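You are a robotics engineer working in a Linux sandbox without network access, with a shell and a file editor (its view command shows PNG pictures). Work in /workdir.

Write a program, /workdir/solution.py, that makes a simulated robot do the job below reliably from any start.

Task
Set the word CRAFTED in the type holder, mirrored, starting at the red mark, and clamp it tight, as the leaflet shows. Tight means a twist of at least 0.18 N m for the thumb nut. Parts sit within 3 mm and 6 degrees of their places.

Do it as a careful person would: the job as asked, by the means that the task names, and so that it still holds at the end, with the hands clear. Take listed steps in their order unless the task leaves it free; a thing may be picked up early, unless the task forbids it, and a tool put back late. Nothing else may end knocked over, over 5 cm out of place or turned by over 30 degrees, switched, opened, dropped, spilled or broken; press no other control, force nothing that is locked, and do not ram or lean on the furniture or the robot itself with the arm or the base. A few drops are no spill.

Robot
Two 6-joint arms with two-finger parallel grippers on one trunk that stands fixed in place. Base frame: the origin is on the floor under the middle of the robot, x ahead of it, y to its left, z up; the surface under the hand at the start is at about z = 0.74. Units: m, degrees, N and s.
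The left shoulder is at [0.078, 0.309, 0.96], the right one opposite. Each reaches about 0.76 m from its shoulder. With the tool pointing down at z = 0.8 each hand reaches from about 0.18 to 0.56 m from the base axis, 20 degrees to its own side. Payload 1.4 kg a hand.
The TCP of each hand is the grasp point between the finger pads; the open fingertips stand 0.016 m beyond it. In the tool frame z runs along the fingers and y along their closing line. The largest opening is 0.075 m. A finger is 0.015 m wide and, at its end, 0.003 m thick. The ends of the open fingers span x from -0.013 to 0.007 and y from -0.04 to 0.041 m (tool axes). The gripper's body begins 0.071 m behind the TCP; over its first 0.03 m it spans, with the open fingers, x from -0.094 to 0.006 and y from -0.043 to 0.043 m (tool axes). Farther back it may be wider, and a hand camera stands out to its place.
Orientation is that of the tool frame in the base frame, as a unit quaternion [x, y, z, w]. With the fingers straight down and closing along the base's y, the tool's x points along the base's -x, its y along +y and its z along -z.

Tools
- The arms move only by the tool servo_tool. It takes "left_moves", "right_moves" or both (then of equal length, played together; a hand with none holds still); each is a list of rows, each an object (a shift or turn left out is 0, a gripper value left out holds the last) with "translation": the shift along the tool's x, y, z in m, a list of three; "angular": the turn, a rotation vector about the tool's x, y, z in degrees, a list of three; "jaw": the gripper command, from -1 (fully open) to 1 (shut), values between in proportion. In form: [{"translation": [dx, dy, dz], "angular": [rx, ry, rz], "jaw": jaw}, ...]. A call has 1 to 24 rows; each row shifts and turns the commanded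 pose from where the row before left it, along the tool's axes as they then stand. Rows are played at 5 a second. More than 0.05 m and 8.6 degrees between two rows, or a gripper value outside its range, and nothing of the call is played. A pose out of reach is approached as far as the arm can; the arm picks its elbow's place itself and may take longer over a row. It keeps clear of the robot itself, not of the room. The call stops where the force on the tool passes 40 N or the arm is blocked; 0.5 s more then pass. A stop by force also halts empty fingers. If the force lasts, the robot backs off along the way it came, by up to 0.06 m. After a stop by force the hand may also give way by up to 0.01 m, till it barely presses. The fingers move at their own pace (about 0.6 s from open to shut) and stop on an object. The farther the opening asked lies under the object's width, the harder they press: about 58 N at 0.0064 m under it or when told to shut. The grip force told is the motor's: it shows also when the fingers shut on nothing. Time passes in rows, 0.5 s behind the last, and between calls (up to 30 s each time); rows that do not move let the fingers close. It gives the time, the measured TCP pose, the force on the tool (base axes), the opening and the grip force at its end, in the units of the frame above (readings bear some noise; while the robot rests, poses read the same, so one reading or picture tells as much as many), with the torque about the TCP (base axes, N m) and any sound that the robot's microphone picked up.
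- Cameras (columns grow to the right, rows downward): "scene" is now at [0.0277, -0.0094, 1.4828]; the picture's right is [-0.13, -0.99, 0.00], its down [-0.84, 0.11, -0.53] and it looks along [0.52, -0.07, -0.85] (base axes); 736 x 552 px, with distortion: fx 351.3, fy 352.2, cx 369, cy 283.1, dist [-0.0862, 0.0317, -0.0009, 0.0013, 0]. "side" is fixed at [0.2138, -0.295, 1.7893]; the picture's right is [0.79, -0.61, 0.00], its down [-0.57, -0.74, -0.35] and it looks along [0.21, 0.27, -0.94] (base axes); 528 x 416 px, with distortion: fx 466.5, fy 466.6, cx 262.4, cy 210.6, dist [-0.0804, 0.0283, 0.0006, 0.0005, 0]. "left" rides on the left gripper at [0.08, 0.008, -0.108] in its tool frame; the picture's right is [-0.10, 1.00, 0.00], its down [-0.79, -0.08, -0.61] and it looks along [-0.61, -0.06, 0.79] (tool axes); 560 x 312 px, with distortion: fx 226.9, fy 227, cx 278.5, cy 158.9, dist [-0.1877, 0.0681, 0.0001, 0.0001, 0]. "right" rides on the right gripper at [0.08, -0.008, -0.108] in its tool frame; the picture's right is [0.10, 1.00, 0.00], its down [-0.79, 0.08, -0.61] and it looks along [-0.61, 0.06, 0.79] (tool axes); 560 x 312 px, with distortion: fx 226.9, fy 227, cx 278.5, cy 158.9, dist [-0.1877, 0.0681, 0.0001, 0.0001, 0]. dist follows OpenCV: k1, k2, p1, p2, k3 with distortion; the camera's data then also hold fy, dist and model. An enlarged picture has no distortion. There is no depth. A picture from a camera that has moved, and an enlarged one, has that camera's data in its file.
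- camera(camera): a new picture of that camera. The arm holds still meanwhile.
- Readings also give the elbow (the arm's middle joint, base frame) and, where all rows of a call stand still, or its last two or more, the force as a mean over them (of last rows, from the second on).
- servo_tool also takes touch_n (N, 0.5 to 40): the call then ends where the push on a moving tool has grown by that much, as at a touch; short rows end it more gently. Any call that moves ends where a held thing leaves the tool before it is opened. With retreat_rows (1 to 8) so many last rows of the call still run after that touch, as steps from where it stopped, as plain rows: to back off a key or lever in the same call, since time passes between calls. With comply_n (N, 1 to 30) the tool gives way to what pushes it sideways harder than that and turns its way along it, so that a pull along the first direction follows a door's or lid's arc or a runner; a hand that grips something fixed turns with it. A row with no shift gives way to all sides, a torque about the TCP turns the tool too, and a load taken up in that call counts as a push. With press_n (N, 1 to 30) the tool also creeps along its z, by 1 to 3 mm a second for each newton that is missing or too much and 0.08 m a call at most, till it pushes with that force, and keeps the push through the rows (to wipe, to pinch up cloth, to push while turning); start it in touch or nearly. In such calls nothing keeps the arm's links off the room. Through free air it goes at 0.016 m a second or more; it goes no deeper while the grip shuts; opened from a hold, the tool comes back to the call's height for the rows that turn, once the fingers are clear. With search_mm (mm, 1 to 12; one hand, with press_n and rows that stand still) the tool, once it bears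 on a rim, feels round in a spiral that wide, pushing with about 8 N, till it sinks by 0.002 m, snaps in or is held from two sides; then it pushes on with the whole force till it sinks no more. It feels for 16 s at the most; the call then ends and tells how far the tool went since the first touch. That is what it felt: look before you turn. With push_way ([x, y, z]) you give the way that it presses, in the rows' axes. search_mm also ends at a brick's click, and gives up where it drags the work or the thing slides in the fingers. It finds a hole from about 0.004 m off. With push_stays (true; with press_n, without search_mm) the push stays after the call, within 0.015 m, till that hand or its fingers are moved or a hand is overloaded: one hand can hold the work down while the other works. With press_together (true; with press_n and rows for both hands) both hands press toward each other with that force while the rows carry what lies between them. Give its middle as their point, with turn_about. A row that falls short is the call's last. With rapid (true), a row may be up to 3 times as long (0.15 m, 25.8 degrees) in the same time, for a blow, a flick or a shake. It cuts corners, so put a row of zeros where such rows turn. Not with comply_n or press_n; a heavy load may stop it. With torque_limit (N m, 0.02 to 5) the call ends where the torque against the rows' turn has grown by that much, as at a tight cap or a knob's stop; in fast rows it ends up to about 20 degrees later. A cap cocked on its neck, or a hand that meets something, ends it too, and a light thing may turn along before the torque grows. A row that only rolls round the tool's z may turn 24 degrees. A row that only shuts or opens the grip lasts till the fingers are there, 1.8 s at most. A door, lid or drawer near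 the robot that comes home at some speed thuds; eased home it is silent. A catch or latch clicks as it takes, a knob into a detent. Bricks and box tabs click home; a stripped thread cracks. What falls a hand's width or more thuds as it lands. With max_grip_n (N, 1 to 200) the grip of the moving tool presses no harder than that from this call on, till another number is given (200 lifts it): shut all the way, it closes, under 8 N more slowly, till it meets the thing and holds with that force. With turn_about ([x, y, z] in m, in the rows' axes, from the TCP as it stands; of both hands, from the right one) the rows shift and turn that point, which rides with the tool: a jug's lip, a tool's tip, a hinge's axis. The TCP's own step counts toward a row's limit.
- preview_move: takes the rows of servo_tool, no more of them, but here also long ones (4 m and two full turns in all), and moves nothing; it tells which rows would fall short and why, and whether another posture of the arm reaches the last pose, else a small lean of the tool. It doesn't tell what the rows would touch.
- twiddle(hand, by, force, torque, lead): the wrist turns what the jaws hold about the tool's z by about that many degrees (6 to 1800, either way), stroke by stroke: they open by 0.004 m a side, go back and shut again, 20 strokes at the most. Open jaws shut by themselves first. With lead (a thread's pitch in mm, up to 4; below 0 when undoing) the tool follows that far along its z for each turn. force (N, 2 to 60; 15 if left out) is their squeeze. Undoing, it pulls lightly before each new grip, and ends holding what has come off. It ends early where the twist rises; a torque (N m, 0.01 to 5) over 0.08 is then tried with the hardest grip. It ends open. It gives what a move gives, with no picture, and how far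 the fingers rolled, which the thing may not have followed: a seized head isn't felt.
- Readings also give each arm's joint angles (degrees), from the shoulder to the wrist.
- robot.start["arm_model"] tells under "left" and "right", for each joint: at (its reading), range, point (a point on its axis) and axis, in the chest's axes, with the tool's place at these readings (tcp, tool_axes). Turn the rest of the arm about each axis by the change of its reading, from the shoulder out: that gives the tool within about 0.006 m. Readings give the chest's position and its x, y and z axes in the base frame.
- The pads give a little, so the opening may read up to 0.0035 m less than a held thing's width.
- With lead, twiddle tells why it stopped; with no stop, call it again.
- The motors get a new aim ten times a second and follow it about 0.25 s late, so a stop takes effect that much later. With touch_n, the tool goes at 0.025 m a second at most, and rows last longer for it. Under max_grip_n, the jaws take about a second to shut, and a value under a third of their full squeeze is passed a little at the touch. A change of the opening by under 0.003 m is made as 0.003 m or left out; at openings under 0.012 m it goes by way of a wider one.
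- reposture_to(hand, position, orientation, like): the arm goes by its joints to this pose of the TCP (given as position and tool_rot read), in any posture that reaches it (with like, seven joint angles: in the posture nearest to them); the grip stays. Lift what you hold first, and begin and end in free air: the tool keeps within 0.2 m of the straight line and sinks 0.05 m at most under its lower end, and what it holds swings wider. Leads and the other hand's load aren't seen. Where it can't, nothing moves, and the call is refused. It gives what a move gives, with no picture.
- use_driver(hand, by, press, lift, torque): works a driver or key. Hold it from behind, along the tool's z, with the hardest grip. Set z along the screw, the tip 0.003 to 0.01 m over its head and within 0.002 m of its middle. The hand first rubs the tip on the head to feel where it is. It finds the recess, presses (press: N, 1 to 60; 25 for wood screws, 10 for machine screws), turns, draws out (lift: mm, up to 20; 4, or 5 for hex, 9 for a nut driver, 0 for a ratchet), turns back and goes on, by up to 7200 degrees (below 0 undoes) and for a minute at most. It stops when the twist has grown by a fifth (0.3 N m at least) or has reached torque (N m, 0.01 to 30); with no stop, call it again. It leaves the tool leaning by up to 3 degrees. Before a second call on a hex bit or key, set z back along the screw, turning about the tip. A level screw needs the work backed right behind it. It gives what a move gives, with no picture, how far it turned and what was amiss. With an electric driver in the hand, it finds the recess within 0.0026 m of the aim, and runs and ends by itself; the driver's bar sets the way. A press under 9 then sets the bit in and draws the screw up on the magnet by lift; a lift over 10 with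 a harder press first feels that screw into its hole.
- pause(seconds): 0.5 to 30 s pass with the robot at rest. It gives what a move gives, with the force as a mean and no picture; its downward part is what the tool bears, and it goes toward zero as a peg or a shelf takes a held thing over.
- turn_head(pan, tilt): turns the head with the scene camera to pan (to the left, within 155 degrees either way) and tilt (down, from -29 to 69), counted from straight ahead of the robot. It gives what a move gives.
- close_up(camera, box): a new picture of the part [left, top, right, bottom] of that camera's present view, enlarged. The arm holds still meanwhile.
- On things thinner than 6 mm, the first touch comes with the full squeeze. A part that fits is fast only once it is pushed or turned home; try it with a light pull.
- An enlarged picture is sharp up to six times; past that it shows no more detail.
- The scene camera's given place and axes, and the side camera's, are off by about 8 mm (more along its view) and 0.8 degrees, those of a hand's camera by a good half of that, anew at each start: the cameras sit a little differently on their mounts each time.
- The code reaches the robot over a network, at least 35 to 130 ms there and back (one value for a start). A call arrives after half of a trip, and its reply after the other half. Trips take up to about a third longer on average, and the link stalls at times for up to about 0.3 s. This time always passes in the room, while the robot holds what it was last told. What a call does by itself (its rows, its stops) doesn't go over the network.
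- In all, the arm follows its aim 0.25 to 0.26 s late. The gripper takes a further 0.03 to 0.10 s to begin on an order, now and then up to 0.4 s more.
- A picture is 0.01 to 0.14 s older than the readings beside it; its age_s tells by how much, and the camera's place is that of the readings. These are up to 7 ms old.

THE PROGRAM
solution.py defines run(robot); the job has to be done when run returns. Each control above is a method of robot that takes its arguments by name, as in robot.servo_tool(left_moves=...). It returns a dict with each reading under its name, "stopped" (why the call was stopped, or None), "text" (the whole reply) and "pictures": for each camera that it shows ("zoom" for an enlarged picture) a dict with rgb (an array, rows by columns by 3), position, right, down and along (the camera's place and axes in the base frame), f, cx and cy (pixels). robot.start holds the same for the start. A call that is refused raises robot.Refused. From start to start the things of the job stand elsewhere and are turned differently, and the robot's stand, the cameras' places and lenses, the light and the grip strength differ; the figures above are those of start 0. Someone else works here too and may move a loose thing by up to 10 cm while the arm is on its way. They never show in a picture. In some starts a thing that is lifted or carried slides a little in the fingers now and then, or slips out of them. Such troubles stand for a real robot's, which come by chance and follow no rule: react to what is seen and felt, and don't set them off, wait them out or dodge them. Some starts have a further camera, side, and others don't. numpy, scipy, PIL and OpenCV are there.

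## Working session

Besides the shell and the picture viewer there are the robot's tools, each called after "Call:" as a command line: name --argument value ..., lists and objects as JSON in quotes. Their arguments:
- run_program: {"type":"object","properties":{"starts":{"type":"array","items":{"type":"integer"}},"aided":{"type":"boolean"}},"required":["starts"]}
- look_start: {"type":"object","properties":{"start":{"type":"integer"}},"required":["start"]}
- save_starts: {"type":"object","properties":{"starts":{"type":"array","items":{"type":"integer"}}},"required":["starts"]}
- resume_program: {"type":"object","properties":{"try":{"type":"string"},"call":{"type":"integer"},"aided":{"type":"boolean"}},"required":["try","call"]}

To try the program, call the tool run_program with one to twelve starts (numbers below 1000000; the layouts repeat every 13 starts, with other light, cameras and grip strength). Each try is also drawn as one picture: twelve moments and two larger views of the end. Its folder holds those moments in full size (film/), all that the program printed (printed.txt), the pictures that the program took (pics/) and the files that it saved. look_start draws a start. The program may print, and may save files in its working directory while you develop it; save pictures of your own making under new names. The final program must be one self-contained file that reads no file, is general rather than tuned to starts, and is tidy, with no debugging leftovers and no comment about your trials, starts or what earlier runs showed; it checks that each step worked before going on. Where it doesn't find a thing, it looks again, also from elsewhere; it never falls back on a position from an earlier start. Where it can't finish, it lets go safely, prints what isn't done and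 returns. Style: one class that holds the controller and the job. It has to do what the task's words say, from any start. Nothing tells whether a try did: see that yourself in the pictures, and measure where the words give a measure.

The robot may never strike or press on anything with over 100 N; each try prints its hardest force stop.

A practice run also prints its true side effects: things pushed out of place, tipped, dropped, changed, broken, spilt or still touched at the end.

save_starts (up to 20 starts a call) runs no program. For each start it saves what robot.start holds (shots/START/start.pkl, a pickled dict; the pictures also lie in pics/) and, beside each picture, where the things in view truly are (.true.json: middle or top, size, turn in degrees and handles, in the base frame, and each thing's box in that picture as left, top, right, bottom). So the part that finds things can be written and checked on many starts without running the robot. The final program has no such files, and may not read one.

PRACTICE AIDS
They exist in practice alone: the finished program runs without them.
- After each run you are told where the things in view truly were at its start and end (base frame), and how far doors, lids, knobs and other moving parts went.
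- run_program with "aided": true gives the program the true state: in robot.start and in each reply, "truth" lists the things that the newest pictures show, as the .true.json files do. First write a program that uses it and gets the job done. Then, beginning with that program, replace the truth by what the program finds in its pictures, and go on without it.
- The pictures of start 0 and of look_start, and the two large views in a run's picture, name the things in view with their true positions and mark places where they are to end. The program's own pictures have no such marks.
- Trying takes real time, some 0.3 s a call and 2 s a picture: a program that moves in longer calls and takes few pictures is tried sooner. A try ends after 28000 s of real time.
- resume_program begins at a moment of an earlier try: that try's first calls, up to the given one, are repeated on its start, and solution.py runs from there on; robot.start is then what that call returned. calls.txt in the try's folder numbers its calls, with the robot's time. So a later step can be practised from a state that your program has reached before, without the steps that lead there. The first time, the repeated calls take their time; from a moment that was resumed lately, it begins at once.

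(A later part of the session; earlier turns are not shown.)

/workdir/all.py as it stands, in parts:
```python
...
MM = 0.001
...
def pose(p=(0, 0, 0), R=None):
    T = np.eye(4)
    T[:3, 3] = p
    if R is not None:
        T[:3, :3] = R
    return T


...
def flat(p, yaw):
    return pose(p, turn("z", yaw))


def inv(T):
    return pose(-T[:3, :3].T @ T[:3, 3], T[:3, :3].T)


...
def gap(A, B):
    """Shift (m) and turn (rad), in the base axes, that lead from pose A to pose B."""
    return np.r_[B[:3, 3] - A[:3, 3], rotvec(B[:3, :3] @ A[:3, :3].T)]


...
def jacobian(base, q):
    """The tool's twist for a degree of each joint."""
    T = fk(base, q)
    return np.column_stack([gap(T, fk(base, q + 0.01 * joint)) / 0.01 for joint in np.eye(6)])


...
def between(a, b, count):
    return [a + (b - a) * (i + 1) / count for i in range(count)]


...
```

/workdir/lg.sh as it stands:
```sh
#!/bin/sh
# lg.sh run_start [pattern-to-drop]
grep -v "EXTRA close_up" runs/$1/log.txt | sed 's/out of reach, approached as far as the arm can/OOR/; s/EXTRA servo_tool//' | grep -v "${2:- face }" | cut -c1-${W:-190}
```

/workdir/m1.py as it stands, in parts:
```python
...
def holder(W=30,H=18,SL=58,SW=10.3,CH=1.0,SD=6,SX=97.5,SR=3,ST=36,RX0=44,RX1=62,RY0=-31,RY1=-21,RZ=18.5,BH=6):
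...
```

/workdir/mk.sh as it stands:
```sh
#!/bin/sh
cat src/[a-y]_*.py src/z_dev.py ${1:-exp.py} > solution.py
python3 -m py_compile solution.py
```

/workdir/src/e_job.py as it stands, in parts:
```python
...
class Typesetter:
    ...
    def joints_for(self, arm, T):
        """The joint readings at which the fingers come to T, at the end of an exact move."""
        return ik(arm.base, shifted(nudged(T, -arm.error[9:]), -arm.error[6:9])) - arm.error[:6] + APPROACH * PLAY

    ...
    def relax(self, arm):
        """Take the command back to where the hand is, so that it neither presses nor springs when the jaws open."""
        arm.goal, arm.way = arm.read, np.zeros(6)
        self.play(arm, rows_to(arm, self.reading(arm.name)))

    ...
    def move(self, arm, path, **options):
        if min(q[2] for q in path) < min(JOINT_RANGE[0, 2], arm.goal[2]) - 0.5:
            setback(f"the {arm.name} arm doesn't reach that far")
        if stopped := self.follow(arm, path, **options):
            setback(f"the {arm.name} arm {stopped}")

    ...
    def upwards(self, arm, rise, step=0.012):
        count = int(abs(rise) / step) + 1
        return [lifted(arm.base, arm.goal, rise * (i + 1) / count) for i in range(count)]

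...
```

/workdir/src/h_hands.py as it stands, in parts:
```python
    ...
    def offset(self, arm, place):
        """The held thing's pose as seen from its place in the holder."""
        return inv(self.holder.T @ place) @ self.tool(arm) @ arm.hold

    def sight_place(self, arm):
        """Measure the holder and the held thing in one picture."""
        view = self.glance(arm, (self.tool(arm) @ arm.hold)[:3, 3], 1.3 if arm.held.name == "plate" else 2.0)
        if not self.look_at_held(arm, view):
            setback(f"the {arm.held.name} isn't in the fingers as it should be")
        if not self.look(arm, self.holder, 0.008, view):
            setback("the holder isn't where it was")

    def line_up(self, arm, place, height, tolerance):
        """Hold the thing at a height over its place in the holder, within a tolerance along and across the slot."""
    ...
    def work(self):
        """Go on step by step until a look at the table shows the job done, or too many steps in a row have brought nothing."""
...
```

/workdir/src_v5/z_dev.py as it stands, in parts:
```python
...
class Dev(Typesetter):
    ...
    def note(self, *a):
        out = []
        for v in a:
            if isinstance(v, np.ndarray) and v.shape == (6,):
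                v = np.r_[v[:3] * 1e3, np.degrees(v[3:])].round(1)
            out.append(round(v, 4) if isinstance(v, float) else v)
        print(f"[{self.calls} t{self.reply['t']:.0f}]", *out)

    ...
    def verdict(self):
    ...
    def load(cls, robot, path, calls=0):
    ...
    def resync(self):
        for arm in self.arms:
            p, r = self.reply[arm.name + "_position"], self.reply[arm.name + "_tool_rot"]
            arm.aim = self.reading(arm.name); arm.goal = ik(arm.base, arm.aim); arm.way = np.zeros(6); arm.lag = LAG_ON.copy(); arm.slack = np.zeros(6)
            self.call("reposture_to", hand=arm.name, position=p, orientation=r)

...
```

```bash
cd /workdir; cat src/d_arm.py; cat src/z_dev.py | head -190; cat exp_res.tpl exp_plate.tpl exp.py
```

```text
# ---------------------------------------------------------------- the arms
# Joints, in degrees: swing, shoulder, elbow, wrist pitch, wrist side, roll.

ARM_BASES = {"left": (0.06, 0.3, 0), "right": (0.06, -0.3, 0)}
SHOULDER_OUT, UPPER_ARM, FOREARM, WRIST, HAND, HAND_OFFSET = 0.02, 0.264, 0.2523, 0.074, 0.1663, 0.044
ELBOW_CROOK = np.radians(13.76)
JOINT_RANGE = np.array([(-100, -60, 20, -85, -84, -116), (100, 100, 165, 85, 84, 116)])
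STRETCHED = 45
DOWN = np.diag([-1.0, 1.0, -1.0])

# Friction and play make a joint's end place depend on the way it came, so exact moves always end in these directions.
APPROACH = np.array([-1, 1, 1, -1, 1, 1])
BACK_OFF = np.array([1.3, 0, 1.5, 0, 1.8, 1.6])
LAG_ON, LAG_BACK = np.array([0.37, 1.6, 0.3, 1.1, 1.0, 0.7]), np.array([0.43, 1.9, 1.25, 1.35, 1.2, 0.9])
PLAY = np.array([0.185, 0, 0, 0, 0.175, 0.12])

# An arm's error: six joint offsets, a shift of its base, and a twist of the tool that holds only near the present posture.
LOCAL_DOUBT = spread_of(0.0025, 0.7)
ARM_DOUBT = block_diag(np.diag([2.0, 2, 2, 2.5, 2.5, 2]) ** 2, np.eye(3) * 0.01 ** 2, LOCAL_DOUBT)


def fk(base, q):
    swing, shoulder, elbow, wrist, side, roll = np.radians(q)
    out, left = np.array([np.cos(swing), np.sin(swing), 0]), np.array([-np.sin(swing), np.cos(swing), 0])
    fore, pitch = shoulder + elbow - ELBOW_CROOK, shoulder + elbow + wrist - np.pi / 2
    ahead, under = np.cos(pitch) * out - np.sin(pitch) * UP, -np.sin(pitch) * out - np.cos(pitch) * UP
    centre = (base + (SHOULDER_OUT + UPPER_ARM * np.sin(shoulder) + FOREARM * np.sin(fore)) * out
              + (UPPER_ARM * np.cos(shoulder) + FOREARM * np.cos(fore)) * UP + WRIST * ahead)
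    z, y0 = np.cos(side) * ahead + np.sin(side) * left, np.cos(side) * left - np.sin(side) * ahead
    x, y = np.cos(roll) * under + np.sin(roll) * y0, np.cos(roll) * y0 - np.sin(roll) * under
    return pose(centre + HAND * z + HAND_OFFSET * x, np.column_stack([x, y, z]))


def ik(base, T):
    """Joints for a pose or an array of poses; out of reach, the elbow comes out straight."""
    x, z = T[..., :3, 0], T[..., :3, 2]
    centre = T[..., :3, 3] - HAND * z - HAND_OFFSET * x - base
    swing = np.arctan2(centre[..., 1], centre[..., 0])
    out = np.stack([np.cos(swing), np.sin(swing), 0 * swing], -1)
    side = np.arcsin(np.clip((z * np.cross(UP, out)).sum(-1), -1, 1))
    pitch = np.arctan2(-z[..., 2], (z * out).sum(-1))
    r = np.hypot(centre[..., 0], centre[..., 1]) - SHOULDER_OUT - WRIST * np.cos(pitch)
    h = centre[..., 2] + WRIST * np.sin(pitch)
    fold = np.arccos(np.clip((r * r + h * h - UPPER_ARM ** 2 - FOREARM ** 2) / (2 * UPPER_ARM * FOREARM), -1, 1))
    shoulder = np.arctan2(r, h) - np.arctan2(FOREARM * np.sin(fold), UPPER_ARM + FOREARM * np.cos(fold))
    elbow = fold + ELBOW_CROOK
    under = -np.sin(pitch)[..., None] * out - np.cos(pitch)[..., None] * UP
    roll = np.arctan2((np.cross(under, x) * z).sum(-1), (under * x).sum(-1))
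    return np.degrees(np.stack([swing, shoulder, elbow, pitch - shoulder - elbow + np.pi / 2, side, roll], -1))


def jacobian(base, q):
    """The tool's twist for a degree of each joint."""
    T = fk(base, q)
    return np.column_stack([gap(T, fk(base, q + 0.01 * joint)) / 0.01 for joint in np.eye(6)])


def lifted(base, q, rise):
    """Joints that put the TCP straight above where q has it, by the shoulder and the wrist alone."""
    q = np.array(q, float)
    goal = fk(base, q)[:3, 3] + rise * UP
    for _ in range(3):
        at = fk(base, q)[:3, 3]
        moves = np.column_stack([fk(base, q + np.eye(6)[k])[:3, 3] - at for k in (1, 3)])
        q[[1, 3]] += np.linalg.lstsq(moves, goal - at, rcond=None)[0]
    q[3] = np.clip(q[3], -84, 84)
    return q


def strain(q):
    """A cost that grows as joints near their limits, and is infinite where they leave no room to work."""
    q = np.asarray(q)
    room = np.stack([q[..., 2] - 25, 150 - q[..., 2], 79 - np.abs(q[..., 3]), 78 - np.abs(q[..., 4]),
                     112 - np.abs(q[..., 5]), q[..., 1] + 25, 75 - np.abs(q[..., 0])], -1)
    cost = np.maximum(1 - room / [25, 10, 10, 15, 15, 10, 10], 0) ** 2 @ [3.5, 1, 1, 1, 1, 1, 1]
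    return np.where(room.min(-1) < 0, np.inf, cost)


def between(a, b, count):
    return [a + (b - a) * (i + 1) / count for i in range(count)]


def rows_to(arm, T):
    """Rows of servo_tool that lead the arm's commanded pose on to T, rounded as finely as the robot takes them."""
    way, rows = gap(arm.aim, T), []
    for left in range(int(max(np.linalg.norm(way[:3]) / 0.048, np.degrees(np.linalg.norm(way[3:])) / 8.4)) + 1, 0, -1):
        step = inv(arm.aim) @ nudged(arm.aim, gap(arm.aim, T) / left)
        shift, spin = step[:3, 3].round(4), np.degrees(rotvec(step[:3, :3])).round(2)
        arm.aim = arm.aim @ pose(shift, Rotation.from_rotvec(np.radians(spin)).as_matrix())
        rows.append({"translation": shift.tolist(), "angular": spin.tolist()})
    return rows


def jaw_for(opening):
    return float(np.clip(1 - opening / 0.038, -1, 1))


@lru_cache(1024)
def hand_turn(yaw, tilt):
    """The tool's axes with its closing line level: pointing down, tipped by tilt towards the heading yaw."""
    return turn("z", yaw) @ turn("y", -tilt) @ DOWN


def finger_face(step):
    """Points (x, z in mm) that fill the side view of a finger up to the gripper's body."""
    outline = np.array([(6.5, -71), (6.5, 8), (4.8, 15), (0, 16.5), (-9.8, 11.65), (-28.6, -13.7), (-94, -71)], np.float32)
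    rim = [p + (q - p) * k for p, q in loop(outline) for k in np.arange(0, 1, step / np.linalg.norm(q - p))]
    grid = [(x, z) for x in np.arange(-30, 7, step) for z in np.arange(-14, 16, step)]
    return np.array(rim + [p for p in grid if cv2.pointPolygonTest(outline, p, False) > 0], float)


PAD = finger_face(1.0) * MM


@lru_cache(64)
def hand_points(opening_mm):
    """Points on the fingers, and on the gripper's body and the camera, in the tool frame."""
    face = finger_face(5.0)
    thickness = np.interp(face[:, 1], [-54, -30, -13.7, 16.5], [24.5, 14.5, 7.5, 3.1])
    fingers = [np.column_stack([face[:, 0], s * (opening_mm / 2 + k * thickness), face[:, 1]]) for s in (-1, 1) for k in (0, 1)]
    body = [(x, y, z) for x, z in ((-94, -71), (-94, -101), (6, -71)) for y in range(-44, 45, 11)]
    camera = [(x, y, z) for x, z in ((69, -116), (80, -108), (91, -99), (100, -110), (108, -122)) for y in range(-24, 25, 12)]
    wrist = [point for z in (-140, -200) for point in ring(-44, 0, z, 40, 8)]
    return np.concatenate(fingers) * MM, np.array(body + camera + wrist) * MM


def clearance(points, obstacles):
    """The least distance from each set of points (last axis but one) to the obstacles, up to 0.03 m."""
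    low, high = points.min(-2), points.max(-2)
    least = np.full(points.shape[:-2], 0.03)
    for item in obstacles:
        corners = apply(item.T, item.form.corners)
        near = np.all((low < corners.max(0) + 0.03) & (high > corners.min(0) - 0.03), -1)
        local = apply(inv(item.T), points[near])
        close = np.all((local > item.form.corners.min(0) - 0.03) & (local < item.form.corners.max(0) + 0.03), -1)
        distance = np.full(close.shape, 0.03)
        distance[close] = np.min([(local[close] @ planes[:, :3].T + planes[:, 3]).max(-1) for planes in item.form.hulls], 0)
        least[near] = np.minimum(least[near], distance.min(-1))
    return least


def grip_pose(place, yaw, tilt, low, high, front=None, back=None):
    """The tool's pose with the fingertips down to height low on a thing that reaches up to high.

    What the pads cover is centred over place; or, along the heading, it ends at front or begins at back from there.
    """
    R = hand_turn(0, tilt)
    ahead, up = PAD @ R[0, [0, 2]], PAD @ R[2, [0, 2]]
    covered = ahead[up - up.min() < high - low]
    shift = front - covered.max() if front is not None else back - covered.min() if back is not None else -covered.mean()
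    return flat([place[0], place[1], low - up.min()], yaw) @ pose([shift, 0, 0], R)


def bearing(item):
    """The heading that a thing's grips are counted from: towards its head if it lies, else its x."""
    return heading(item.T[:3, 2]) if item.stance in LYING else yaw_of(item.T)


def is_round(item):
    """Whether a thing can be gripped alike from every heading."""
    return item.name == "nut" and item.stance not in LYING


def grip_on(item, swivel, tilt):
    """The tool's pose on a thing. The pads stay clear of a piece's side that meets its neighbour; far away, the tips alone take it."""
    corners, yaw = apply(item.T, item.form.corners), bearing(item) + swivel
    foot, top = corners[:, 2].min(), corners[:, 2].max()
    if item.stance in LYING:
        free, low = (0.0025, 0.0064) if item.name == "nut" else (0.0135, 0.0035)
        edge = {0: {"back": free}, 180: {"front": -free}}.get(swivel)
        return grip_pose(item.T[:3, 3] if edge else middle_of(item), yaw, tilt, max(foot + low, item.floor), top, **edge or {})
    if item.name not in WIDTHS:
        middle, (low, high) = middle_of(item), (-0.003, 0.0055) if item.name == "nut" else (-0.0045, 0.002)
        return grip_pose(middle, yaw, tilt, max(middle[2] + low, item.floor), max(middle[2], item.floor) + high)
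    side = (WIDTHS[item.name] / 2 - 1) * MM
    edge = {"front": 0.0055} if tilt > STRETCHED else {0: {"front": side}, 180: {"back": -side}}.get(swivel, {})
    return grip_pose(middle_of(item), yaw, tilt, foot + np.interp(tilt, [STRETCHED, 55], [0.0148, 0.0193]), min(top, foot + 0.027), **edge)


def plate_grip(plate, swivel, tilt, cant, along):
    """The tool's pose on the plate, some way along it from its middle, and canted about its length to gain reach."""
    middle = middle_of(plate)
    place = middle + along * plate.T[:3, 0] - 0.15 * MM * abs(cant) * UP
    return pose(place, turn(plate.T[:3, 0], cant)) @ shifted(grip_on(plate, swivel, tilt), -middle)


def width_across(item, tool):
    """The least and the greatest width that the jaws may find on a thing."""
    corners = item.form.corners
    if item.name in WIDTHS:
        corners = corners[corners[:, 2] > 0.0125] if abs(item.T[:3, 2] @ tool[:3, 1]) < 0.1 else corners
    span = np.ptp(apply(item.T, corners) @ tool[:3, 1])
    square = is_round(item) or np.abs(item.T[:3, :3].T @ tool[:3, 1]).max() > 0.985
    doubt = 0.0025 * (item.name == "brass")
    return (span if square else 0.012) - doubt, span + doubt


def hold_on(item, tool):
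    """A thing's pose in the tool frame once the pads have centred it and turned it square."""
    middle = middle_of(item)
    across = item.T[:3, np.abs(item.T[:3, :3].T @ tool[:3, 1]).argmax()]
    angle = wrap(heading(tool[:3, 1]) - heading(across), 180) * (not is_round(item))
    return shifted(inv(tool) @ flat(middle, angle) @ shifted(item.T, -middle), [0, -apply(inv(tool), middle)[1], 0])


def set_down_pose(form, hold, place, yaw, tilt):
    """The tool's pose that rests a held shape on the table at a place."""
    tool = pose(R=hand_turn(yaw, tilt))
    corners = apply(tool @ hold, form.corners)
    return shifted(tool, [*(place - corners.mean(0)[:2]), TABLE - corners[:, 2].min()])


import pickle, time, sys, builtins
LOG = []


def print(*a):
    LOG.append(" ".join(map(str, a)))
    with open("log.txt", "a") as f:
        f.write(LOG[-1] + "\n")


plain_locate = locate


def locate(view, form, T, spread, covers, reach, axis=UP):
    r = plain_locate(view, form, T, spread, covers, reach, axis)
    Dev.found = r
    with open("looks.pkl", "ab") as f:
        pickle.dump(dict(call=view.call, viewT=view.T, form=form, T=T, spread=spread, covers=covers, reach=reach, axis=axis, found=r, by=sys._getframe(1).f_code.co_name), f)
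    return r


np.set_printoptions(precision=2, suppress=True, linewidth=200)


def overlay(view, parts, covers=()):
    im = view.rgb[:, :, ::-1].astype(np.uint8).copy()
    for k, (form, T) in enumerate(parts):
        idx = visible_edges(view, form, T, covers)
        for p in project(view, apply(T, form.points[idx]))[::2]:
            cv2.circle(im, (int(p[0] * 16), int(p[1] * 16)), 8, [(255, 0, 255), (0, 255, 255), (255, 255, 0)][k % 3], -1, cv2.LINE_AA, 4)
    return im


class Dev(Typesetter):
    count = 0
    calls = 0
    loud = False
    truth = []

    def note(self, *a):
        out = []
        for v in a:
            if isinstance(v, np.ndarray) and v.shape == (6,):
                v = np.r_[v[:3] * 1e3, np.degrees(v[3:])].round(1)
            out.append(round(v, 4) if isinstance(v, float) else v)
        print(f"[{self.calls} t{self.reply['t']:.0f}]", *out)

    def note2(self, *a):
        if self.loud or a[0] in ("stud", "take", "plate") or (a[0] == "row" and a[1] in ROW[len(self.row):][:1] and len(self.row) >= self.known - 1): self.note(*a)

    known = 0

    def survey(self):
        self.known = len(self.row) + 1
        super().survey()
        if self.overview is not None:
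            v = self.overview; im = v.rgb[:, :, ::-1].astype(np.uint8).copy()
            for it in self.obstacles():
                h = cv2.convexHull(project(v, apply(it.T, it.form.corners)).astype(np.int32))
                cv2.polylines(im, [h], True, (255, 0, 255))
                if it in self.loose: cv2.putText(im, it.name[:2], tuple(map(int, h[:, 0].min(0) - [0, 3])), 0, 0.4, (255, 255, 255))
            cv2.imwrite(f"v{self.calls:04d}_survey.jpg", im)
        self.dump(f"s{self.calls}.pkl")

    def call(self, control, **k):
        self.calls += 1
        if self.calls > 1800:
            self.calls = 0
            self.verdict()
            raise SystemError("too long")
        r = super().call(control, **k)
        if r.get("truth"):
            self.truth = r["truth"]
        extra = {a: b for a, b in r.items() if control not in ("close_up", "camera") and not a.startswith(("left_", "right_", "chest", "head", "text", "pictures", "truth", "stop")) and a != "t" and "allow a turn" not in a}
        if extra:
            self.note("EXTRA", control, str(extra)[:300])
        if r.get("stopped"):
            self.note("STOP", control, r["stopped"])
        if "sound" in r.get("text", "") or "heard" in r.get("text", ""):
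            self.note("SOUND", [l for l in r["text"].split("\n") if "sound" in l or "heard" in l])
        return r

    def snap(self, tag, view, parts, covers=()):
        self.count += 1
        cv2.imwrite(f"v{self.calls:04d}_{tag}.jpg", overlay(view, parts, covers), [cv2.IMWRITE_JPEG_QUALITY, 90])

    def inspect(self, item, name):
        super().inspect(item, name)
        new = self.loose[-1]
        t = self.true_of(new)
        self.note("inspected", name, new.name, new.stance, round(new.support, 2), "lean", round(lean_of(new.T)), round(middle_of(new)[2], 3), t and (t["name"][-8:], t["centre"][2], t.get("tilt")))

    def true_of(self, item):
        m = middle_of(item)
        c = [t for t in self.truth if "board" not in t["name"] and "centre" in t]
        return min(c, key=lambda t: np.linalg.norm(m - t["centre"])) if c else None

    def look(self, arm, item, reach, view):
        before, tool = item.T, self.tool(arm)
        r = super().look(arm, item, reach, view)
        view.T = self.tool(arm) @ arm.eye
        t = self.true_of(item) if item is not self.holder else None
        if t:
            last = self.__dict__.setdefault("lasts", {}).get(t["name"])
            if last and last[0] > self.calls - 14 and np.linalg.norm(np.subtract(last[1], t["centre"])) > 0.0015:
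                self.note("MOVED", t["name"], (np.subtract(t["centre"], last[1]) * 1e3).round())
            self.lasts[t["name"]] = (self.calls, t["centre"])
        if self.loud or not r or self.found.support < 0.58: self.note("look", arm.name[0], item.name, "ok" if r else "FAIL", round(self.found.support, 2), self.found.count, "item", gap(before, item.T), "tool", gap(tool, self.tool(arm)))
        self.snap("look_" + item.name, view, [(self.assembly(item), item.T)], self.covers(arm, item))
        return r

    def look_at_held(self, arm, view):
        tool, item = self.tool(arm), arm.held
        before = arm.hold
        r = super().look_at_held(arm, view)
        if self.loud or not r or np.linalg.norm(gap(before, arm.hold)[:3]) > 0.002: self.note("held", item.name, "ok" if r else "FAIL", round(self.found.support, 2), gap(before, arm.hold))
        self.snap("held_" + item.name, view, [(item.form, tool @ arm.hold)], self.covers(arm, item))
        return r

    def dump(self, name="state.pkl"):
        d = {k: v for k, v in self.__dict__.items() if k not in ("robot", "reply", "efforts", "overview")}
        v = self.overview
        d["overview"] = v and (dict(rgb=v.rgb.astype(np.uint8), f=v.f, cx=v.centre[0], cy=v.centre[1]), v.T)
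        pickle.dump(d, open(name, "wb"))

    def zoom(self, *a):
        view = super().zoom(*a)
        view.call = self.calls
        return view

    def verdict(self):
        self.head_view(OVERVIEW, 1.3)
        h = [t for t in self.truth if t["name"] == "type holder"]
        out = []
        for t in self.truth * bool(h):
            p = apply(inv(flat([*h[0]["centre"][:2], TABLE], h[0]["yaw"])), t["centre"]) / MM
            if abs(p[0]) < 125 and abs(p[1]) < 35 and t is not h[0]:
                out.append(f"{t['name'].split()[-1]}({p[0]:.0f},{p[1]:.0f},{p[2]:.0f})")
        self.note("end", " ".join(out))
        troubles = [l[18:-1] for l in LOG if l.startswith("Looking again")]
        builtins.print(f"cpu {time.process_time():.0f}; setbacks {len(troubles)}: " + "; ".join(f"{t} x{troubles.count(t)}" for t in dict.fromkeys(troubles))[:400], [l for l in LOG if l.startswith("Not done")])

    @classmethod
    def load(cls, robot, path, calls=0):
        J = cls.__new__(cls)
        J.__dict__.update(pickle.load(open("/workdir/runs/" + path, "rb")))
        J.robot, J.reply = robot, robot.start
        J.overview = J.overview and view_of(*J.overview)
        for k, v in Typesetter(Record(start=pickle.load(open("/workdir/shots/0/start.pkl", "rb")))).__dict__.items():
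            J.__dict__.setdefault(k, v)
        for item in J.obstacles():
            item.floor = FLOORS[0]
        if "t" not in J.reply:
            J.call("pause", seconds=0.5)
        return J

    def resync(self):
        for arm in self.arms:
            p, r = self.reply[arm.name + "_position"], self.reply[arm.name + "_tool_rot"]
            arm.aim = self.reading(arm.name); arm.goal = ik(arm.base, arm.aim); arm.way = np.zeros(6); arm.lag = LAG_ON.copy(); arm.slack = np.zeros(6)
            self.call("reposture_to", hand=arm.name, position=p, orientation=r)

    def tell(self, tag, arm):
        r = self.reply
        lines = [l for l in r["text"].split("\n") if not l.startswith(("left_", "right_", "chest", "head", "t:", "truth")) and "allow a turn" not in l]
        self.note(tag, (self.tool(arm)[:3, 3] * 1e3).round(1), r[arm.name + "_ft_force"], r[arm.name + "_torque"], arm.opening, arm.read.round(1).tolist(), " | ".join(lines)[:420])

    def peek(self, names, tag="peek", point=None):
        v = self.head_view(self.holder.T[:3, 3] if point is None else point, 5.5)
        self.snap(tag, v, [])
        self.note([(t["name"], t["centre"], t.get("yaw"), t.get("tilt")) for t in self.truth if any(n in t["name"] for n in names) and apart(t["centre"], self.holder.T) < 0.15])

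    def follow(self, arm, path, jaw=None, **options):
        before = arm.read
        r = super().follow(arm, path, jaw, **options)
        with open("moves.pkl", "ab") as f:
            pickle.dump(dict(arm=arm.name, before=before, path=np.array(path), way=arm.way, lag=arm.lag, read=arm.read, held=arm.held and arm.held.name,
                             by=sys._getframe(2).f_code.co_name), f)
        return r


class Done(Exception):
    pass


class Short(Dev):
    def survey(self):
        super().survey()
        if len(self.missing()) <= GOAL:
            raise Done


def run(robot):
    J = Short.load(robot, "STATE")
    J.calls = 0
    J.loose, J.overview = [], None
    J.resync()
    with suppress(Done):
        J.work()
    J.verdict()


class Done(Exception):
    pass


class Dropper(Dev):
    fraction = FRACTION
    armed = False
    left = 1

    def take(self, arm, item, grip):
        super().take(arm, item, grip)
        self.armed = self.left > 0

    def play(self, arm, rows, **options):
        if not self.armed or not arm.held:
            return super().play(arm, rows, **options)
        self.armed, self.left = False, self.left - 1
        k = min(int(self.fraction * len(rows)), len(rows) - 1)
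        rows = rows[:k + 3]
        rows[k]["jaw"] = jaw_for(arm.opening + 0.008)
        super().play(arm, rows, **options)
        self.set_jaw(arm, 0)
        arm.goal, arm.way = arm.read, np.zeros(6)
        self.aim_afresh(arm)
        self.note("DROP", arm.held.name, k, len(rows), arm.opening)
        return "dropped it"

    def survey(self):
        super().survey()
        self.note("PLATE", self.plate_on, self.plate and (middle_of(self.plate).round(3).tolist(), round(yaw_of(self.plate.T)), round(lean_of(self.plate.T))), [(t["centre"], t.get("yaw"), t.get("tilt")) for t in self.truth if t["name"] == "clamp plate"])
        if self.plate_on:
            raise Done


def run(robot):
    J = Dropper.load(robot, "STATE")
    J.calls = 0
    J.resync()
    with suppress(Done):
        J.work()
    J.verdict()


def run(robot):
    J = Dev(robot)
    J.work()
    J.verdict()
```

```bash
cd /workdir; for s in 45 50 47; do echo == $s; W=200 ./lg.sh 045_start$s | grep -n -i "plate\|lowered" | grep -v "note2\|survey" | tail -42; done
```

```text
== 45
94:[494 t1041] line_up plate [-0.8  0.2 14.7  0.   0.  -0.1]
95:[496 t1045] lowered 0.0113 [-1.5  2.2 11.6 -0.1  0.3 -0.5]
96:[500 t1054] line_up plate [-0.4  0.2 13.5  0.2 -0.1  0.4]
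97:[504 t1066] line_up plate [ 0.7 -0.2 13.1 -0.2  0.3 -0.1]
98:[506 t1069] lowered 0.0108 [-0.6  2.3 11.4  0.2  0.3 -0.4]
99:[509 t1075] line_up plate [ 0.  -0.7 12.7  0.  -0.2  0.2]
100:[512 t1084] line_up plate [-0.4 -0.4 15.6 -0.   0.1 -0.3]
101:[514 t1087] lowered 0.0052 [-0.7 -0.1  4.1 -0.3 -0.7 -0.4]
102:[522 t1111] line_up plate [ 0.3 -0.5 14.2 -0.1 -0.2  0.1]
103:[524 t1114] lowered 0.0043 [-0.8 -0.4  4.2 -0.6  0.1 -0. ]
104:[529 t1128] line_up plate [ 0.5  1.2 14.9  0.4 -0.1  0.1]
105:[532 t1136] line_up plate [ 0.4  0.6 15.8  0.   0.1 -0. ]
106:[534 t1140] lowered 0.0041 [-0.6 -0.3  4.3 -0.5  0.3 -0.1]
107:[538 t1149] line_up plate [-0.2  0.4 16.2  0.4  0.2  0.2]
108:[542 t1162] line_up plate [-0.9  0.2 14.1 -0.3  0.4  0.1]
109:[544 t1165] lowered 0.01 [-1.1  1.9 11.3 -0.   0.2 -0.6]
110:Looking again, as the plate doesn't go over the studs.
111:[560 t1196] plate 0.232 0.87 0.754 0.1
113:[560 t1196] advance plate upright right direct [-4.0, 69.0, 45.0, 66.0, -14.0, 86.0]
114:[567 t1215] take plate [-3.   0.4 -1.4]
115:[569 t1219] take plate [-0.8  0.7  0.6]
116:[582 t1257] line_up plate [-0.4  2.2 22.3  0.4  0.3 -0.3]
117:[584 t1262] line_up plate [ 0.4 -1.5 17.3 -0.5 -0.1 -0.1]
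118:[591 t1285] line_up plate [ 0.3 -0.7 12.7 -0.5  0.1  0.1]
119:[595 t1297] line_up plate [ 0.1 -0.2 14.6  0.1 -0.  -0.1]
120:[597 t1301] lowered 0.0109 [-0.6  2.3 11.8  0.5  0.1 -0.2]
121:[605 t1324] line_up plate [-0.7 -0.1 14.9  0.1  0.5  0.2]
122:[607 t1328] lowered 0.0111 [-1.4  1.3 11.5  0.2  0.1 -0. ]
123:[613 t1344] line_up plate [-0.1  0.5 14.6 -0.1 -0.1  0. ]
124:[615 t1348] lowered 0.0106 [-0.8  2.1 11.7  0.4  0.1 -0.2]
125:[618 t1354] line_up plate [-1.1  0.2 14.4  0.1 -0.  -0. ]
126:[620 t1358] line_up plate [ 0.6 -0.8 13.5 -0.  -0.2 -0.1]
127:[622 t1362] lowered 0.0012 [-0.4 -0.2  1.6 -0.2  0.1 -0.3]
128:[630 t1373] plate 0.099 0.16 0.74 0.0
137:[651 t1430] nut lowered [ 0.7  0.6 -0.9] -0.0001
138:[659 t1443] plate 0.094 0.16 0.74 0.0
146:[679 t1513] nut lowered [ 0.1  1.5 -0.5] 0.0005
147:[687 t1530] plate 0.092 0.17 0.74 0.0
158:[850 t1848] plate 0.103 0.16 0.74 0.0
180:[1174 t2393] plate 0.115 0.15 0.74 0.0
188:[1197 t2451] plate 0.102 0.18 0.74 0.0
192:[1198 t2451] end c(51,2,25) r(36,1,25) a(20,1,25) f(5,1,25) t(-8,1,25) e(-21,1,25) d(-36,1,25) spacer(-50,0,22) plate(0,0,24) nut(-97,-0,31) nut(97,2,31)
== 50
91:[490 t1177] line_up plate [ 0.3 -1.2 12.2 -0.3 -0.3  0.6]
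92:[493 t1193] line_up plate [-0.1 -0.  14.7 -0.4 -0.  -0.5]
93:[495 t1205] lowered 0.009 [ 1.1 -0.2 10.5 -0.3 -0.1 -0.8]
94:[503 t1237] line_up plate [-0.1  0.7 13.4  0.4  0.  -0.1]
95:[505 t1248] lowered 0.0092 [-0.1  2.4 10.7  0.3 -0.4 -0.4]
96:[511 t1273] line_up plate [ 0.6 -0.3 11.8 -0.6 -0.2 -0. ]
97:[513 t1285] lowered 0.0084 [ 1.2 -0.5 10.3 -0.5 -0.4 -0.1]
98:[519 t1310] line_up plate [-0.2  0.4 13.4  0.3 -0.  -0.1]
99:[521 t1322] lowered 0.0085 [ 0.7 -0.4 10.3  0.4 -0.1 -0.2]
100:Looking again, as the plate doesn't go over the studs.
101:[536 t1353] plate 0.228 0.81 0.754 0.1
103:[536 t1353] advance plate upright right direct [-5.0, 65.0, 51.0, 61.0, 17.0, -97.0]
104:[544 t1376] take plate [ 0.7 -1.2 -2.3]
105:[548 t1388] take plate [0.8 0.7 2.6]
106:[555 t1410] take plate [-0.7  1.4 -1.7]
107:[558 t1417] take plate [0.3 0.1 1.3]
109:[569 t1454] line_up plate [ 1.4 -0.2 21.2 -0.9 -0.   0.8]
110:[571 t1468] line_up plate [-0.2  0.5 15.3  0.4 -0.  -0.2]
112:[573 t1481] lowered 0.0113 [-0.4  1.7 12.6  0.3  1.2 -0.5]
113:[578 t1503] line_up plate [-0.   0.7 14.4  0.4  0.7 -0.3]
114:[583 t1529] line_up plate [ 0.7 -0.2 13.6 -0.  -0.3 -0.1]
115:[585 t1541] lowered 0.0088 [ 1.2  0.6 10.6  0.2  0.  -0.6]
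116:[590 t1564] line_up plate [-0.  -1.  12.8 -0.2 -0.   0.4]
117:[595 t1590] line_up plate [ 0.6 -0.4 13.2 -0.7 -0.2 -0.1]
118:[597 t1602] lowered 0.0088 [ 1.4 -0.5 10.6 -0.6  0.  -0.3]
119:[604 t1632] line_up plate [-0.6  0.3 13.8 -0.2 -0.2 -0.1]
120:[606 t1645] lowered 0.0088 [ 0.6 -0.5 10.6 -0.3  0.1 -0.2]
121:[610 t1665] line_up plate [-0.  -0.4 13.4 -0.2 -0.1  0.1]
122:[612 t1677] lowered 0.0089 [ 0.8 -0.1 10.4 -0.3  0.1 -0.1]
123:[616 t1694] line_up plate [-0.4  0.4 13.  -0.  -0.2 -0.1]
124:[618 t1706] lowered -0.0001 [-0.6 -0.3  0.6 -1.  -0.3  0. ]
125:[626 t1726] plate 0.135 0.16 0.74 0.0
135:[646 t1784] nut lowered [ 1.4 -0.4  4.4] 0.0054
137:[651 t1800] nut lowered [ 0.6  0.5 -0.6] 0.0001
138:[659 t1815] plate 0.125 0.18 0.74 0.0
146:[681 t1894] nut lowered [-1.3  2.6  4.7] 0.0057
149:[695 t1953] nut lowered [ 0.4  0.5 -0.8] -0.0002
150:[703 t1965] plate 0.125 0.17 0.74 0.0
161:[865 t2470] plate 0.136 0.17 0.74 0.0
179:[1111 t2836] plate 0.146 0.17 0.74 0.0
187:[1134 t2923] plate 0.135 0.16 0.74 0.0
191:[1135 t2923] end c(50,1,25) r(36,2,25) a(19,2,25) f(5,1,25) t(-8,1,25) e(-22,2,25) d(-36,1,25) spacer(-50,2,22) plate(1,2,24) nut(-97,2,31) nut(97,1,31)
== 47
1:[9 t9] plate 0.228 0.85 0.754 0.1
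7:[64 t117] lowered -0.0006
8:[74 t130] plate 0.23 0.87 0.754 0.1
23:[153 t306] lowered -0.0001
31:[192 t398] lowered 0.0108
33:[198 t413] lowered 0.011
36:[209 t442] lowered -0.0004
46:[263 t554] lowered -0.0005
60:[328 t711] lowered 0.0009
66:[356 t770] lowered 0.0108
68:[360 t777] lowered 0.0
74:[387 t833] lowered 0.0106
76:[395 t855] lowered -0.0007
84:[428 t932] lowered 0.0003
87:[438 t947] advance plate upright right direct [-2.0, 75.0, 35.0, 75.0, 36.0, -102.0]
88:[445 t967] take plate [-2.6  0.2  0.3]
89:[450 t982] take plate [ 2.3  1.  -0.1]
90:[453 t990] take plate [ 0.7 -0.2  0.2]
91:[462 t1009] held plate ok 0.72 [ 0.3  0.4  2.5 -1.6 -0.1  1.2]
92:[462 t1009] line_up plate [-2.  -1.  15.  -2.2  0.1  0. ]
93:[465 t1018] line_up plate [ 0.7  0.5 18.4 -0.7 -0.1 -0.4]
94:[468 t1027] line_up plate [ 0.2 -0.3 15.7 -0.3  0.1  0.2]
95:[470 t1030] lowered 0.0085 [-0.8  1.   9.9 -5.4 -0.7  0.4]
98:[483 t1056] plate 0.218 0.49 0.781 2.1
100:[487 t1084] plate 0.178 0.65 0.778 1.4
101:[505 t1122] advance plate upright left direct [-25.0, 63.0, 52.0, 49.0, -30.0, 64.0]
102:[510 t1134] look l plate ok 0.54 270 item [ 0.2 -1.9 -6.9  2.1  3.7 -1.2] tool [ 1.3  2.3  4.3 -0.2 -0.4  0.4]
103:[512 t1139] look l plate ok 0.48 312 item [ 0.5  0.8 -0.1  0.4 -1.6 -0.1] tool [-0.6 -0.7 -0.1 -0.   0.1 -0. ]
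104:[512 t1139] take plate [-1.8 -1.5 -0.4]
105:[514 t1144] look l plate ok 0.48 311 item [ 0.2  0.1 -0.1  0.2 -0.5  0. ] tool [-0.1 -0.1  0.  -0.   0.  -0. ]
106:[514 t1144] take plate [ 0.1 -0.1 -0.3]
108:Looking again, as the grip on the plate is wrong.
109:[523 t1158] plate 0.218 0.59 0.74 0.0
111:Looking again, as no hand can get at the plate.
113:Looking again, as no hand can get at the plate.
115:Looking again, as no hand can get at the plate.
117:Looking again, as no hand can get at the plate.
119:Looking again, as no hand can get at the plate.
121:Looking again, as no hand can get at the plate.
123:Looking again, as no hand can get at the plate.
125:Looking again, as no hand can get at the plate.
126:Not done: put the plate on, put a nut on, put a nut on, tighten a nut, tighten a nut, tighten a nut
```

```bash
cd /workdir; cat > exp_wig.tpl <<'EOF'


class Done(Exception):
    pass


class Wig(Dev):
    def wriggle(self, arm, place, height, radius=0.0022, count=46):
        steps = np.arange(1, count + 1)
        size = radius * np.sin(np.pi * steps / count) ** 0.5
        size[-1] = 0
        poses = [flat((r * np.cos(k * np.pi / 5), r * np.sin(k * np.pi / 5), height), r / radius * 0.7 * np.sin(k * np.pi / 3.1)) for k, r in zip(steps, size)]
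        self.move(arm, [self.joints_for(arm, self.holder.T @ place @ T @ inv(arm.hold)) for T in poses])

    def set_plate(self, arm, place):
        self.line_up(arm, place, 0.0195, (0.002, 0.002))
        rng = np.random.default_rng(1)
        for trial in range(TRIALS):
            aim = place @ pose([rng.choice([-0.0012, 0.0006]), rng.choice([-0.0007, 0.0007]), 0])
            self.line_up(arm, aim, 0.0145, (0.0008, 0.0008))
            self.note("TRIAL", trial, gap(pose(), self.offset(arm, place)))
            self.move(arm, self.upwards(arm, 0.004 - self.offset(arm, place)[2, 3], 0.002))
            self.sight_place(arm)
            self.note("  first", gap(pose(), self.offset(arm, place)), self.reply[arm.name + "_ft_force"])
            for n in range(2):
                if self.offset(arm, place)[2, 3] > 0.008:
                    self.wriggle(arm, place @ pose([-0.0004, 0, 0]), 0.004)
                    self.sight_place(arm)
                    self.note("  wriggled", gap(pose(), self.offset(arm, place)), self.reply[arm.name + "_ft_force"])
            self.relax(arm)
        raise Done


def run(robot):
    J = Wig.load(robot, "STATE")
    J.calls = 0
    J.loose, J.overview = [], None
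    J.resync()
    with suppress(Done):
        J.work()
    J.verdict()
EOF
cat > mkw.sh <<'EOF'
#!/bin/sh
sed "s#TRIALS#$2#; s#STATE#$1#" exp_wig.tpl > exp_tmp.py && ./mk.sh exp_tmp.py
EOF
chmod +x mkw.sh; ./mkw.sh 045_start45/s455.pkl 8; ls runs/045_start45/s4*.pkl; W=200 ./lg.sh 045_start45 | sed -n 84,94p
```

```text
runs/045_start45/s425.pkl
runs/045_start45/s455.pkl
[446 t916] lowered again 0.0003
[455 t928] row spacer 0.77 -0.6 -0.4
[455 t928] survey 6 []
[455 t928] advance plate upright right direct [-2.0, 71.0, 41.0, 69.0, -19.0, 88.0]
[460 t940] take plate [-0.1 -0.2 -1.8]
[465 t955] take plate [ 1.2 -0.2  1.1]
[478 t992] line_up plate [ 1.2 -2.6 18.   0.  -0.1  0.1]
[480 t997] line_up plate [ 0.4  0.6 20.5 -0.4  0.   0.1]
[483 t1006] line_up plate [-0.   1.  14.8 -0.7 -0.1  0.1]
[490 t1029] line_up plate [-1.2  2.4 18.6  0.7  0.5  0.1]
[494 t1041] line_up plate [-0.8  0.2 14.7  0.   0.  -0.1]
```

Call:
resume_program --try "045_start45" --call 455 --aided true

```text
start 45: the program ran to its end; ended at 1409 s after 169 calls; force stops 0; side effects: type plate is still touched; picture: runs/047_start45/film.png
truly, at the start (base frame, m): type holder middle [0.519, -0.082, 0.758], turned -92.0 degrees; brass letter c middle [0.563, 0.3, 0.761], turned 112.0 degrees; brass letter r middle [0.661, 0.253, 0.755], turned -94.0 degrees; brass letter a middle [0.474, 0.161, 0.761], turned 75.0 degrees; brass letter f middle [0.66, 0.039, 0.755], turned -86.0 degrees; brass letter t middle [0.514, 0.072, 0.747], turned -155.0 degrees; brass letter e middle [0.475, 0.239, 0.761], turned -8.0 degrees; brass letter d middle [0.727, 0.156, 0.755], turned 89.0 degrees; blank spacer middle [0.647, -0.258, 0.752], turned -128.0 degrees; clamp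 plate middle [0.575, -0.335, 0.756], turned -90.0 degrees; thumb nut middle [0.505, -0.33, 0.751], turned 90.0 degrees; thumb nut middle [0.448, -0.133, 0.745], turned 18.0 degrees; yellow duster middle [0.541, 0.434, 0.75], its own corners [[0.682, 0.357, 0.741], [0.617, 0.542, 0.741], [0.438, 0.536, 0.743], [0.431, 0.359, 0.741]], 58% lying open; clamp plate board middle [0.54, -0.335, 0.747], turned -90.0 degrees; brass letter p middle [0.493, 0.195, 0.761], turned 93.0 degrees; brass letter g middle [0.546, 0.199, 0.761], turned -90.0 degrees
truly, at the end (base frame, m): type holder middle [0.519, -0.082, 0.758], turned -92.0 degrees; brass letter c middle [0.518, -0.133, 0.765], turned -92.0 degrees; brass letter r middle [0.519, -0.118, 0.765], turned -93.0 degrees; brass letter a middle [0.52, -0.102, 0.765], turned -93.0 degrees; brass letter f middle [0.52, -0.087, 0.765], turned -93.0 degrees; brass letter t middle [0.521, -0.074, 0.765], turned -93.0 degrees; brass letter e middle [0.521, -0.06, 0.765], turned -93.0 degrees; brass letter d middle [0.522, -0.046, 0.765], turned -92.0 degrees; blank spacer middle [0.522, -0.032, 0.762], turned -93.0 degrees; clamp plate middle [0.523, -0.082, 0.779], turned 87.0 degrees; thumb nut middle [0.505, -0.33, 0.751], turned 90.0 degrees; thumb nut middle [0.448, -0.133, 0.745], turned 18.0 degrees; clamp plate board middle [0.54, -0.335, 0.747], turned -90.0 degrees; type holder leaflet middle [0.809, -0.096, 0.873], turned -91.0 degrees; brass letter p middle [0.494, 0.195, 0.761], turned 93.0 degrees; brass letter g middle [0.546, 0.199, 0.761], turned -90.0 degrees
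cpu 63; setbacks 0:  []
```

```bash
cd /workdir; W=200 ./lg.sh 047_start45 line_up
```

```text
[5 t930] plate 0.228 0.83 0.754 0.1
[6 t930] survey 6 []
[6 t930] advance plate upright right direct [-2.0, 71.0, 41.0, 69.0, -19.0, 88.0]
[11 t943] take plate [-1.2  0.5 -1.2]
[32 t1003] TRIAL 0 [-1.5  1.  14.2 -0.4  0.1  0.1]
[34 t1006]   first [-1.5  2.3 11.8  0.1 -0.1  0.1] [-11.1, -3.3, 4.1]
[37 t1018]   wriggled [-1.2  2.4 12.   0.9 -0.4  0. ] [8.9, 3.5, 2.0]
[40 t1029]   wriggled [-1.2  2.2 11.8  0.2 -0.1 -0.2] [6.0, 2.7, 0.6]
[47 t1047] TRIAL 1 [ 0.5  1.3 15.3  0.1  0.1  0.1]
[49 t1050]   first [ 0.2  1.4 11.4 -0.1 -0.1 -0.3] [-2.6, -0.6, 5.9]
[52 t1062]   wriggled [-0.3  1.3 11.5  0.6  0.5 -0.7] [10.2, 4.7, 0.8]
[55 t1074]   wriggled [-0.5  0.9 11.3  0.2  0.6 -0.4] [6.4, 2.8, 0.3]
[67 t1108] TRIAL 2 [-1.4 -0.9 14.6 -0.3 -0.1 -0.1]
[69 t1111]   first [-2.1  0.7 11.4 -0.2 -0.2 -0.3] [-5.5, -1.0, 4.7]
[72 t1122]   wriggled [ 0.2  0.5  2.5 -0.1 -0.3  0. ] [6.5, 3.2, -2.5]
[81 t1148] TRIAL 3 [ 1.   1.5 16.5  0.3  0.2  0. ]
[83 t1151]   first [ 1.1  1.  11.2  0.3  0.  -0.1] [-5.2, -1.5, 4.3]
[86 t1163]   wriggled [ 0.1  0.2  2.7 -0.3 -0.2  0. ] [3.4, 2.0, -2.2]
[93 t1181] TRIAL 4 [-0.9 -0.9 15.2 -0.1 -0.1  0.2]
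[95 t1184]   first [-1.8  0.8 11.2  0.3 -0.3  0.1] [-9.1, -1.8, 4.3]
[98 t1196]   wriggled [-1.4  2.3 11.8  0.9 -0.1 -0.3] [7.5, 4.5, 1.2]
[101 t1208]   wriggled [ 0.2  0.2  3.3 -0.6 -0.  -0.1] [4.7, 4.7, -2.1]
[110 t1233] TRIAL 5 [ 1.3 -0.6 13.4 -0.6 -0.1 -0. ]
[112 t1236]   first [ 1.3 -0.9 10.9 -0.6 -0.  -0.1] [-4.3, -1.3, 3.2]
[115 t1248]   wriggled [-0.1 -0.4  2.6 -0.3 -0.   0.3] [2.9, 2.4, -1.7]
[129 t1287] TRIAL 6 [-1.6  0.8 13.7 -0.1  0.1  0.2]
[131 t1290]   first [-2.3  2.  11.5 -0.1  0.2  0. ] [-1.2, -0.3, 3.9]
[134 t1301]   wriggled [-1.5  2.3 11.6  1.  -0.2  0.1] [9.7, 4.9, 1.7]
[137 t1313]   wriggled [-0.3 -0.3  3.2 -0.4  0.1  0.1] [4.0, 1.3, -2.5]
[159 t1381] TRIAL 7 [-1.  -0.3 13.2  0.  -0.3 -0.2]
[161 t1384]   first [-2.2  1.9 11.5  0.3  0.1 -0.4] [-5.8, -1.2, 3.9]
[164 t1395]   wriggled [-2.2  2.  11.4  0.8  0.   0. ] [6.4, 3.0, -0.2]
[167 t1407]   wriggled [-0.7  2.  11.4  0.1  0.1 -0.3] [7.6, 3.2, -0.4]
[169 t1409] end c(51,1,25) r(36,1,25) a(20,2,25) f(5,1,25) t(-8,2,25) e(-22,1,25) d(-36,2,25) spacer(-50,1,22) plate(-0,4,39)
```

```bash
cd /workdir; python3 - <<'EOF'
s = open('exp_wig.tpl').read()
a = s.index("    def wriggle"); b = s.index("    def set_plate")
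s = s[:a] + '''    def wriggle(self, arm, tool):
        q = self.joints_for(arm, tool)
        lever = np.linalg.norm(jacobian(arm.base, q)[:3], axis=0)
        corners = [np.array([x, 4, 0, 3.5 * (-1) ** k, 0, 0]) for k, x in enumerate(np.linspace(2.8, -2.8, 11))] + [np.array([0, 4, 0, 0, 0, 0])]
        path = [p for a, b in zip([corners[-1]] + corners, corners) for p in between(a, b, 4)]
        for p in path:
            p[0] = p[0]
        steps = [q + np.r_[b[0], p[1:]] * MM / lever for a, b in zip([corners[-1]] + corners, corners) for p in between(a, b, 4)]
        if self.split:
            for k in range(0, len(steps), 4):
                self.move(arm, steps[k:k + 4])
                self.note("    at", ((arm.read - q) * lever * 1e3).round(1), self.reply[arm.name + "_ft_force"])
        else:
            self.move(arm, steps)

''' + s[b:]
s = s.replace('''self.move(arm, self.upwards(arm, 0.004 - self.offset(arm, place)[2, 3], 0.002))''', '''self.move(arm, self.upwards(arm, 0.009 - self.offset(arm, place)[2, 3], 0.002))
            self.split = trial < 2''')
s = s.replace("if self.offset(arm, place)[2, 3] > 0.008:", "if n == 0 or self.offset(arm, place)[2, 3] > 0.0095:")
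s = s.replace("self.wriggle(arm, place @ pose([-0.0004, 0, 0]), 0.004)", "self.wriggle(arm, self.holder.T @ place @ pose([-0.0004, 0, 0.011]) @ inv(arm.hold))")
open('exp_wig.tpl','w').write(s)
EOF
./mkw.sh 045_start45/s455.pkl 8
```

```text
(no output)
```

Call:
resume_program --try "045_start45" --call 455 --aided true

```text
start 45: the program ran to its end; ended at 1305 s after 160 calls; force stops 0; side effects: type holder is still touched; type plate is still touched; picture: runs/048_start45/film.png
truly, at the start (base frame, m): type holder middle [0.519, -0.082, 0.758], turned -92.0 degrees; brass letter c middle [0.563, 0.3, 0.761], turned 112.0 degrees; brass letter r middle [0.661, 0.253, 0.755], turned -94.0 degrees; brass letter a middle [0.474, 0.161, 0.761], turned 75.0 degrees; brass letter f middle [0.66, 0.039, 0.755], turned -86.0 degrees; brass letter t middle [0.514, 0.072, 0.747], turned -155.0 degrees; brass letter e middle [0.475, 0.239, 0.761], turned -8.0 degrees; brass letter d middle [0.727, 0.156, 0.755], turned 89.0 degrees; blank spacer middle [0.647, -0.258, 0.752], turned -128.0 degrees; clamp plate middle [0.575, -0.335, 0.756], turned -90.0 degrees; thumb nut middle [0.505, -0.33, 0.751], turned 90.0 degrees; thumb nut middle [0.448, -0.133, 0.745], turned 18.0 degrees; yellow duster middle [0.541, 0.434, 0.75], its own corners [[0.682, 0.357, 0.741], [0.617, 0.542, 0.741], [0.438, 0.536, 0.743], [0.431, 0.359, 0.741]], 58% lying open; clamp plate board middle [0.54, -0.335, 0.747], turned -90.0 degrees; brass letter p middle [0.493, 0.195, 0.761], turned 93.0 degrees; brass letter g middle [0.546, 0.199, 0.761], turned -90.0 degrees
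truly, at the end (base frame, m): type holder middle [0.519, -0.082, 0.758], turned -92.0 degrees; brass letter c middle [0.518, -0.133, 0.765], turned -93.0 degrees; brass letter r middle [0.518, -0.118, 0.765], turned -93.0 degrees; brass letter a middle [0.519, -0.102, 0.765], turned -93.0 degrees; brass letter f middle [0.52, -0.087, 0.765], turned -93.0 degrees; brass letter t middle [0.52, -0.074, 0.765], turned -92.0 degrees; brass letter e middle [0.521, -0.061, 0.765], turned -92.0 degrees; brass letter d middle [0.522, -0.046, 0.765], turned -92.0 degrees; blank spacer middle [0.522, -0.032, 0.763], turned -93.0 degrees; clamp plate middle [0.52, -0.083, 0.772], turned 87.0 degrees; thumb nut middle [0.505, -0.33, 0.751], turned 90.0 degrees; thumb nut middle [0.448, -0.133, 0.745], turned 18.0 degrees; clamp plate board middle [0.54, -0.335, 0.747], turned -90.0 degrees; brass letter p middle [0.494, 0.195, 0.761], turned 93.0 degrees; type holder leaflet middle [0.809, -0.096, 0.873], turned -91.0 degrees; brass letter g middle [0.546, 0.199, 0.761], turned -90.0 degrees
cpu 51; setbacks 0:  []
```

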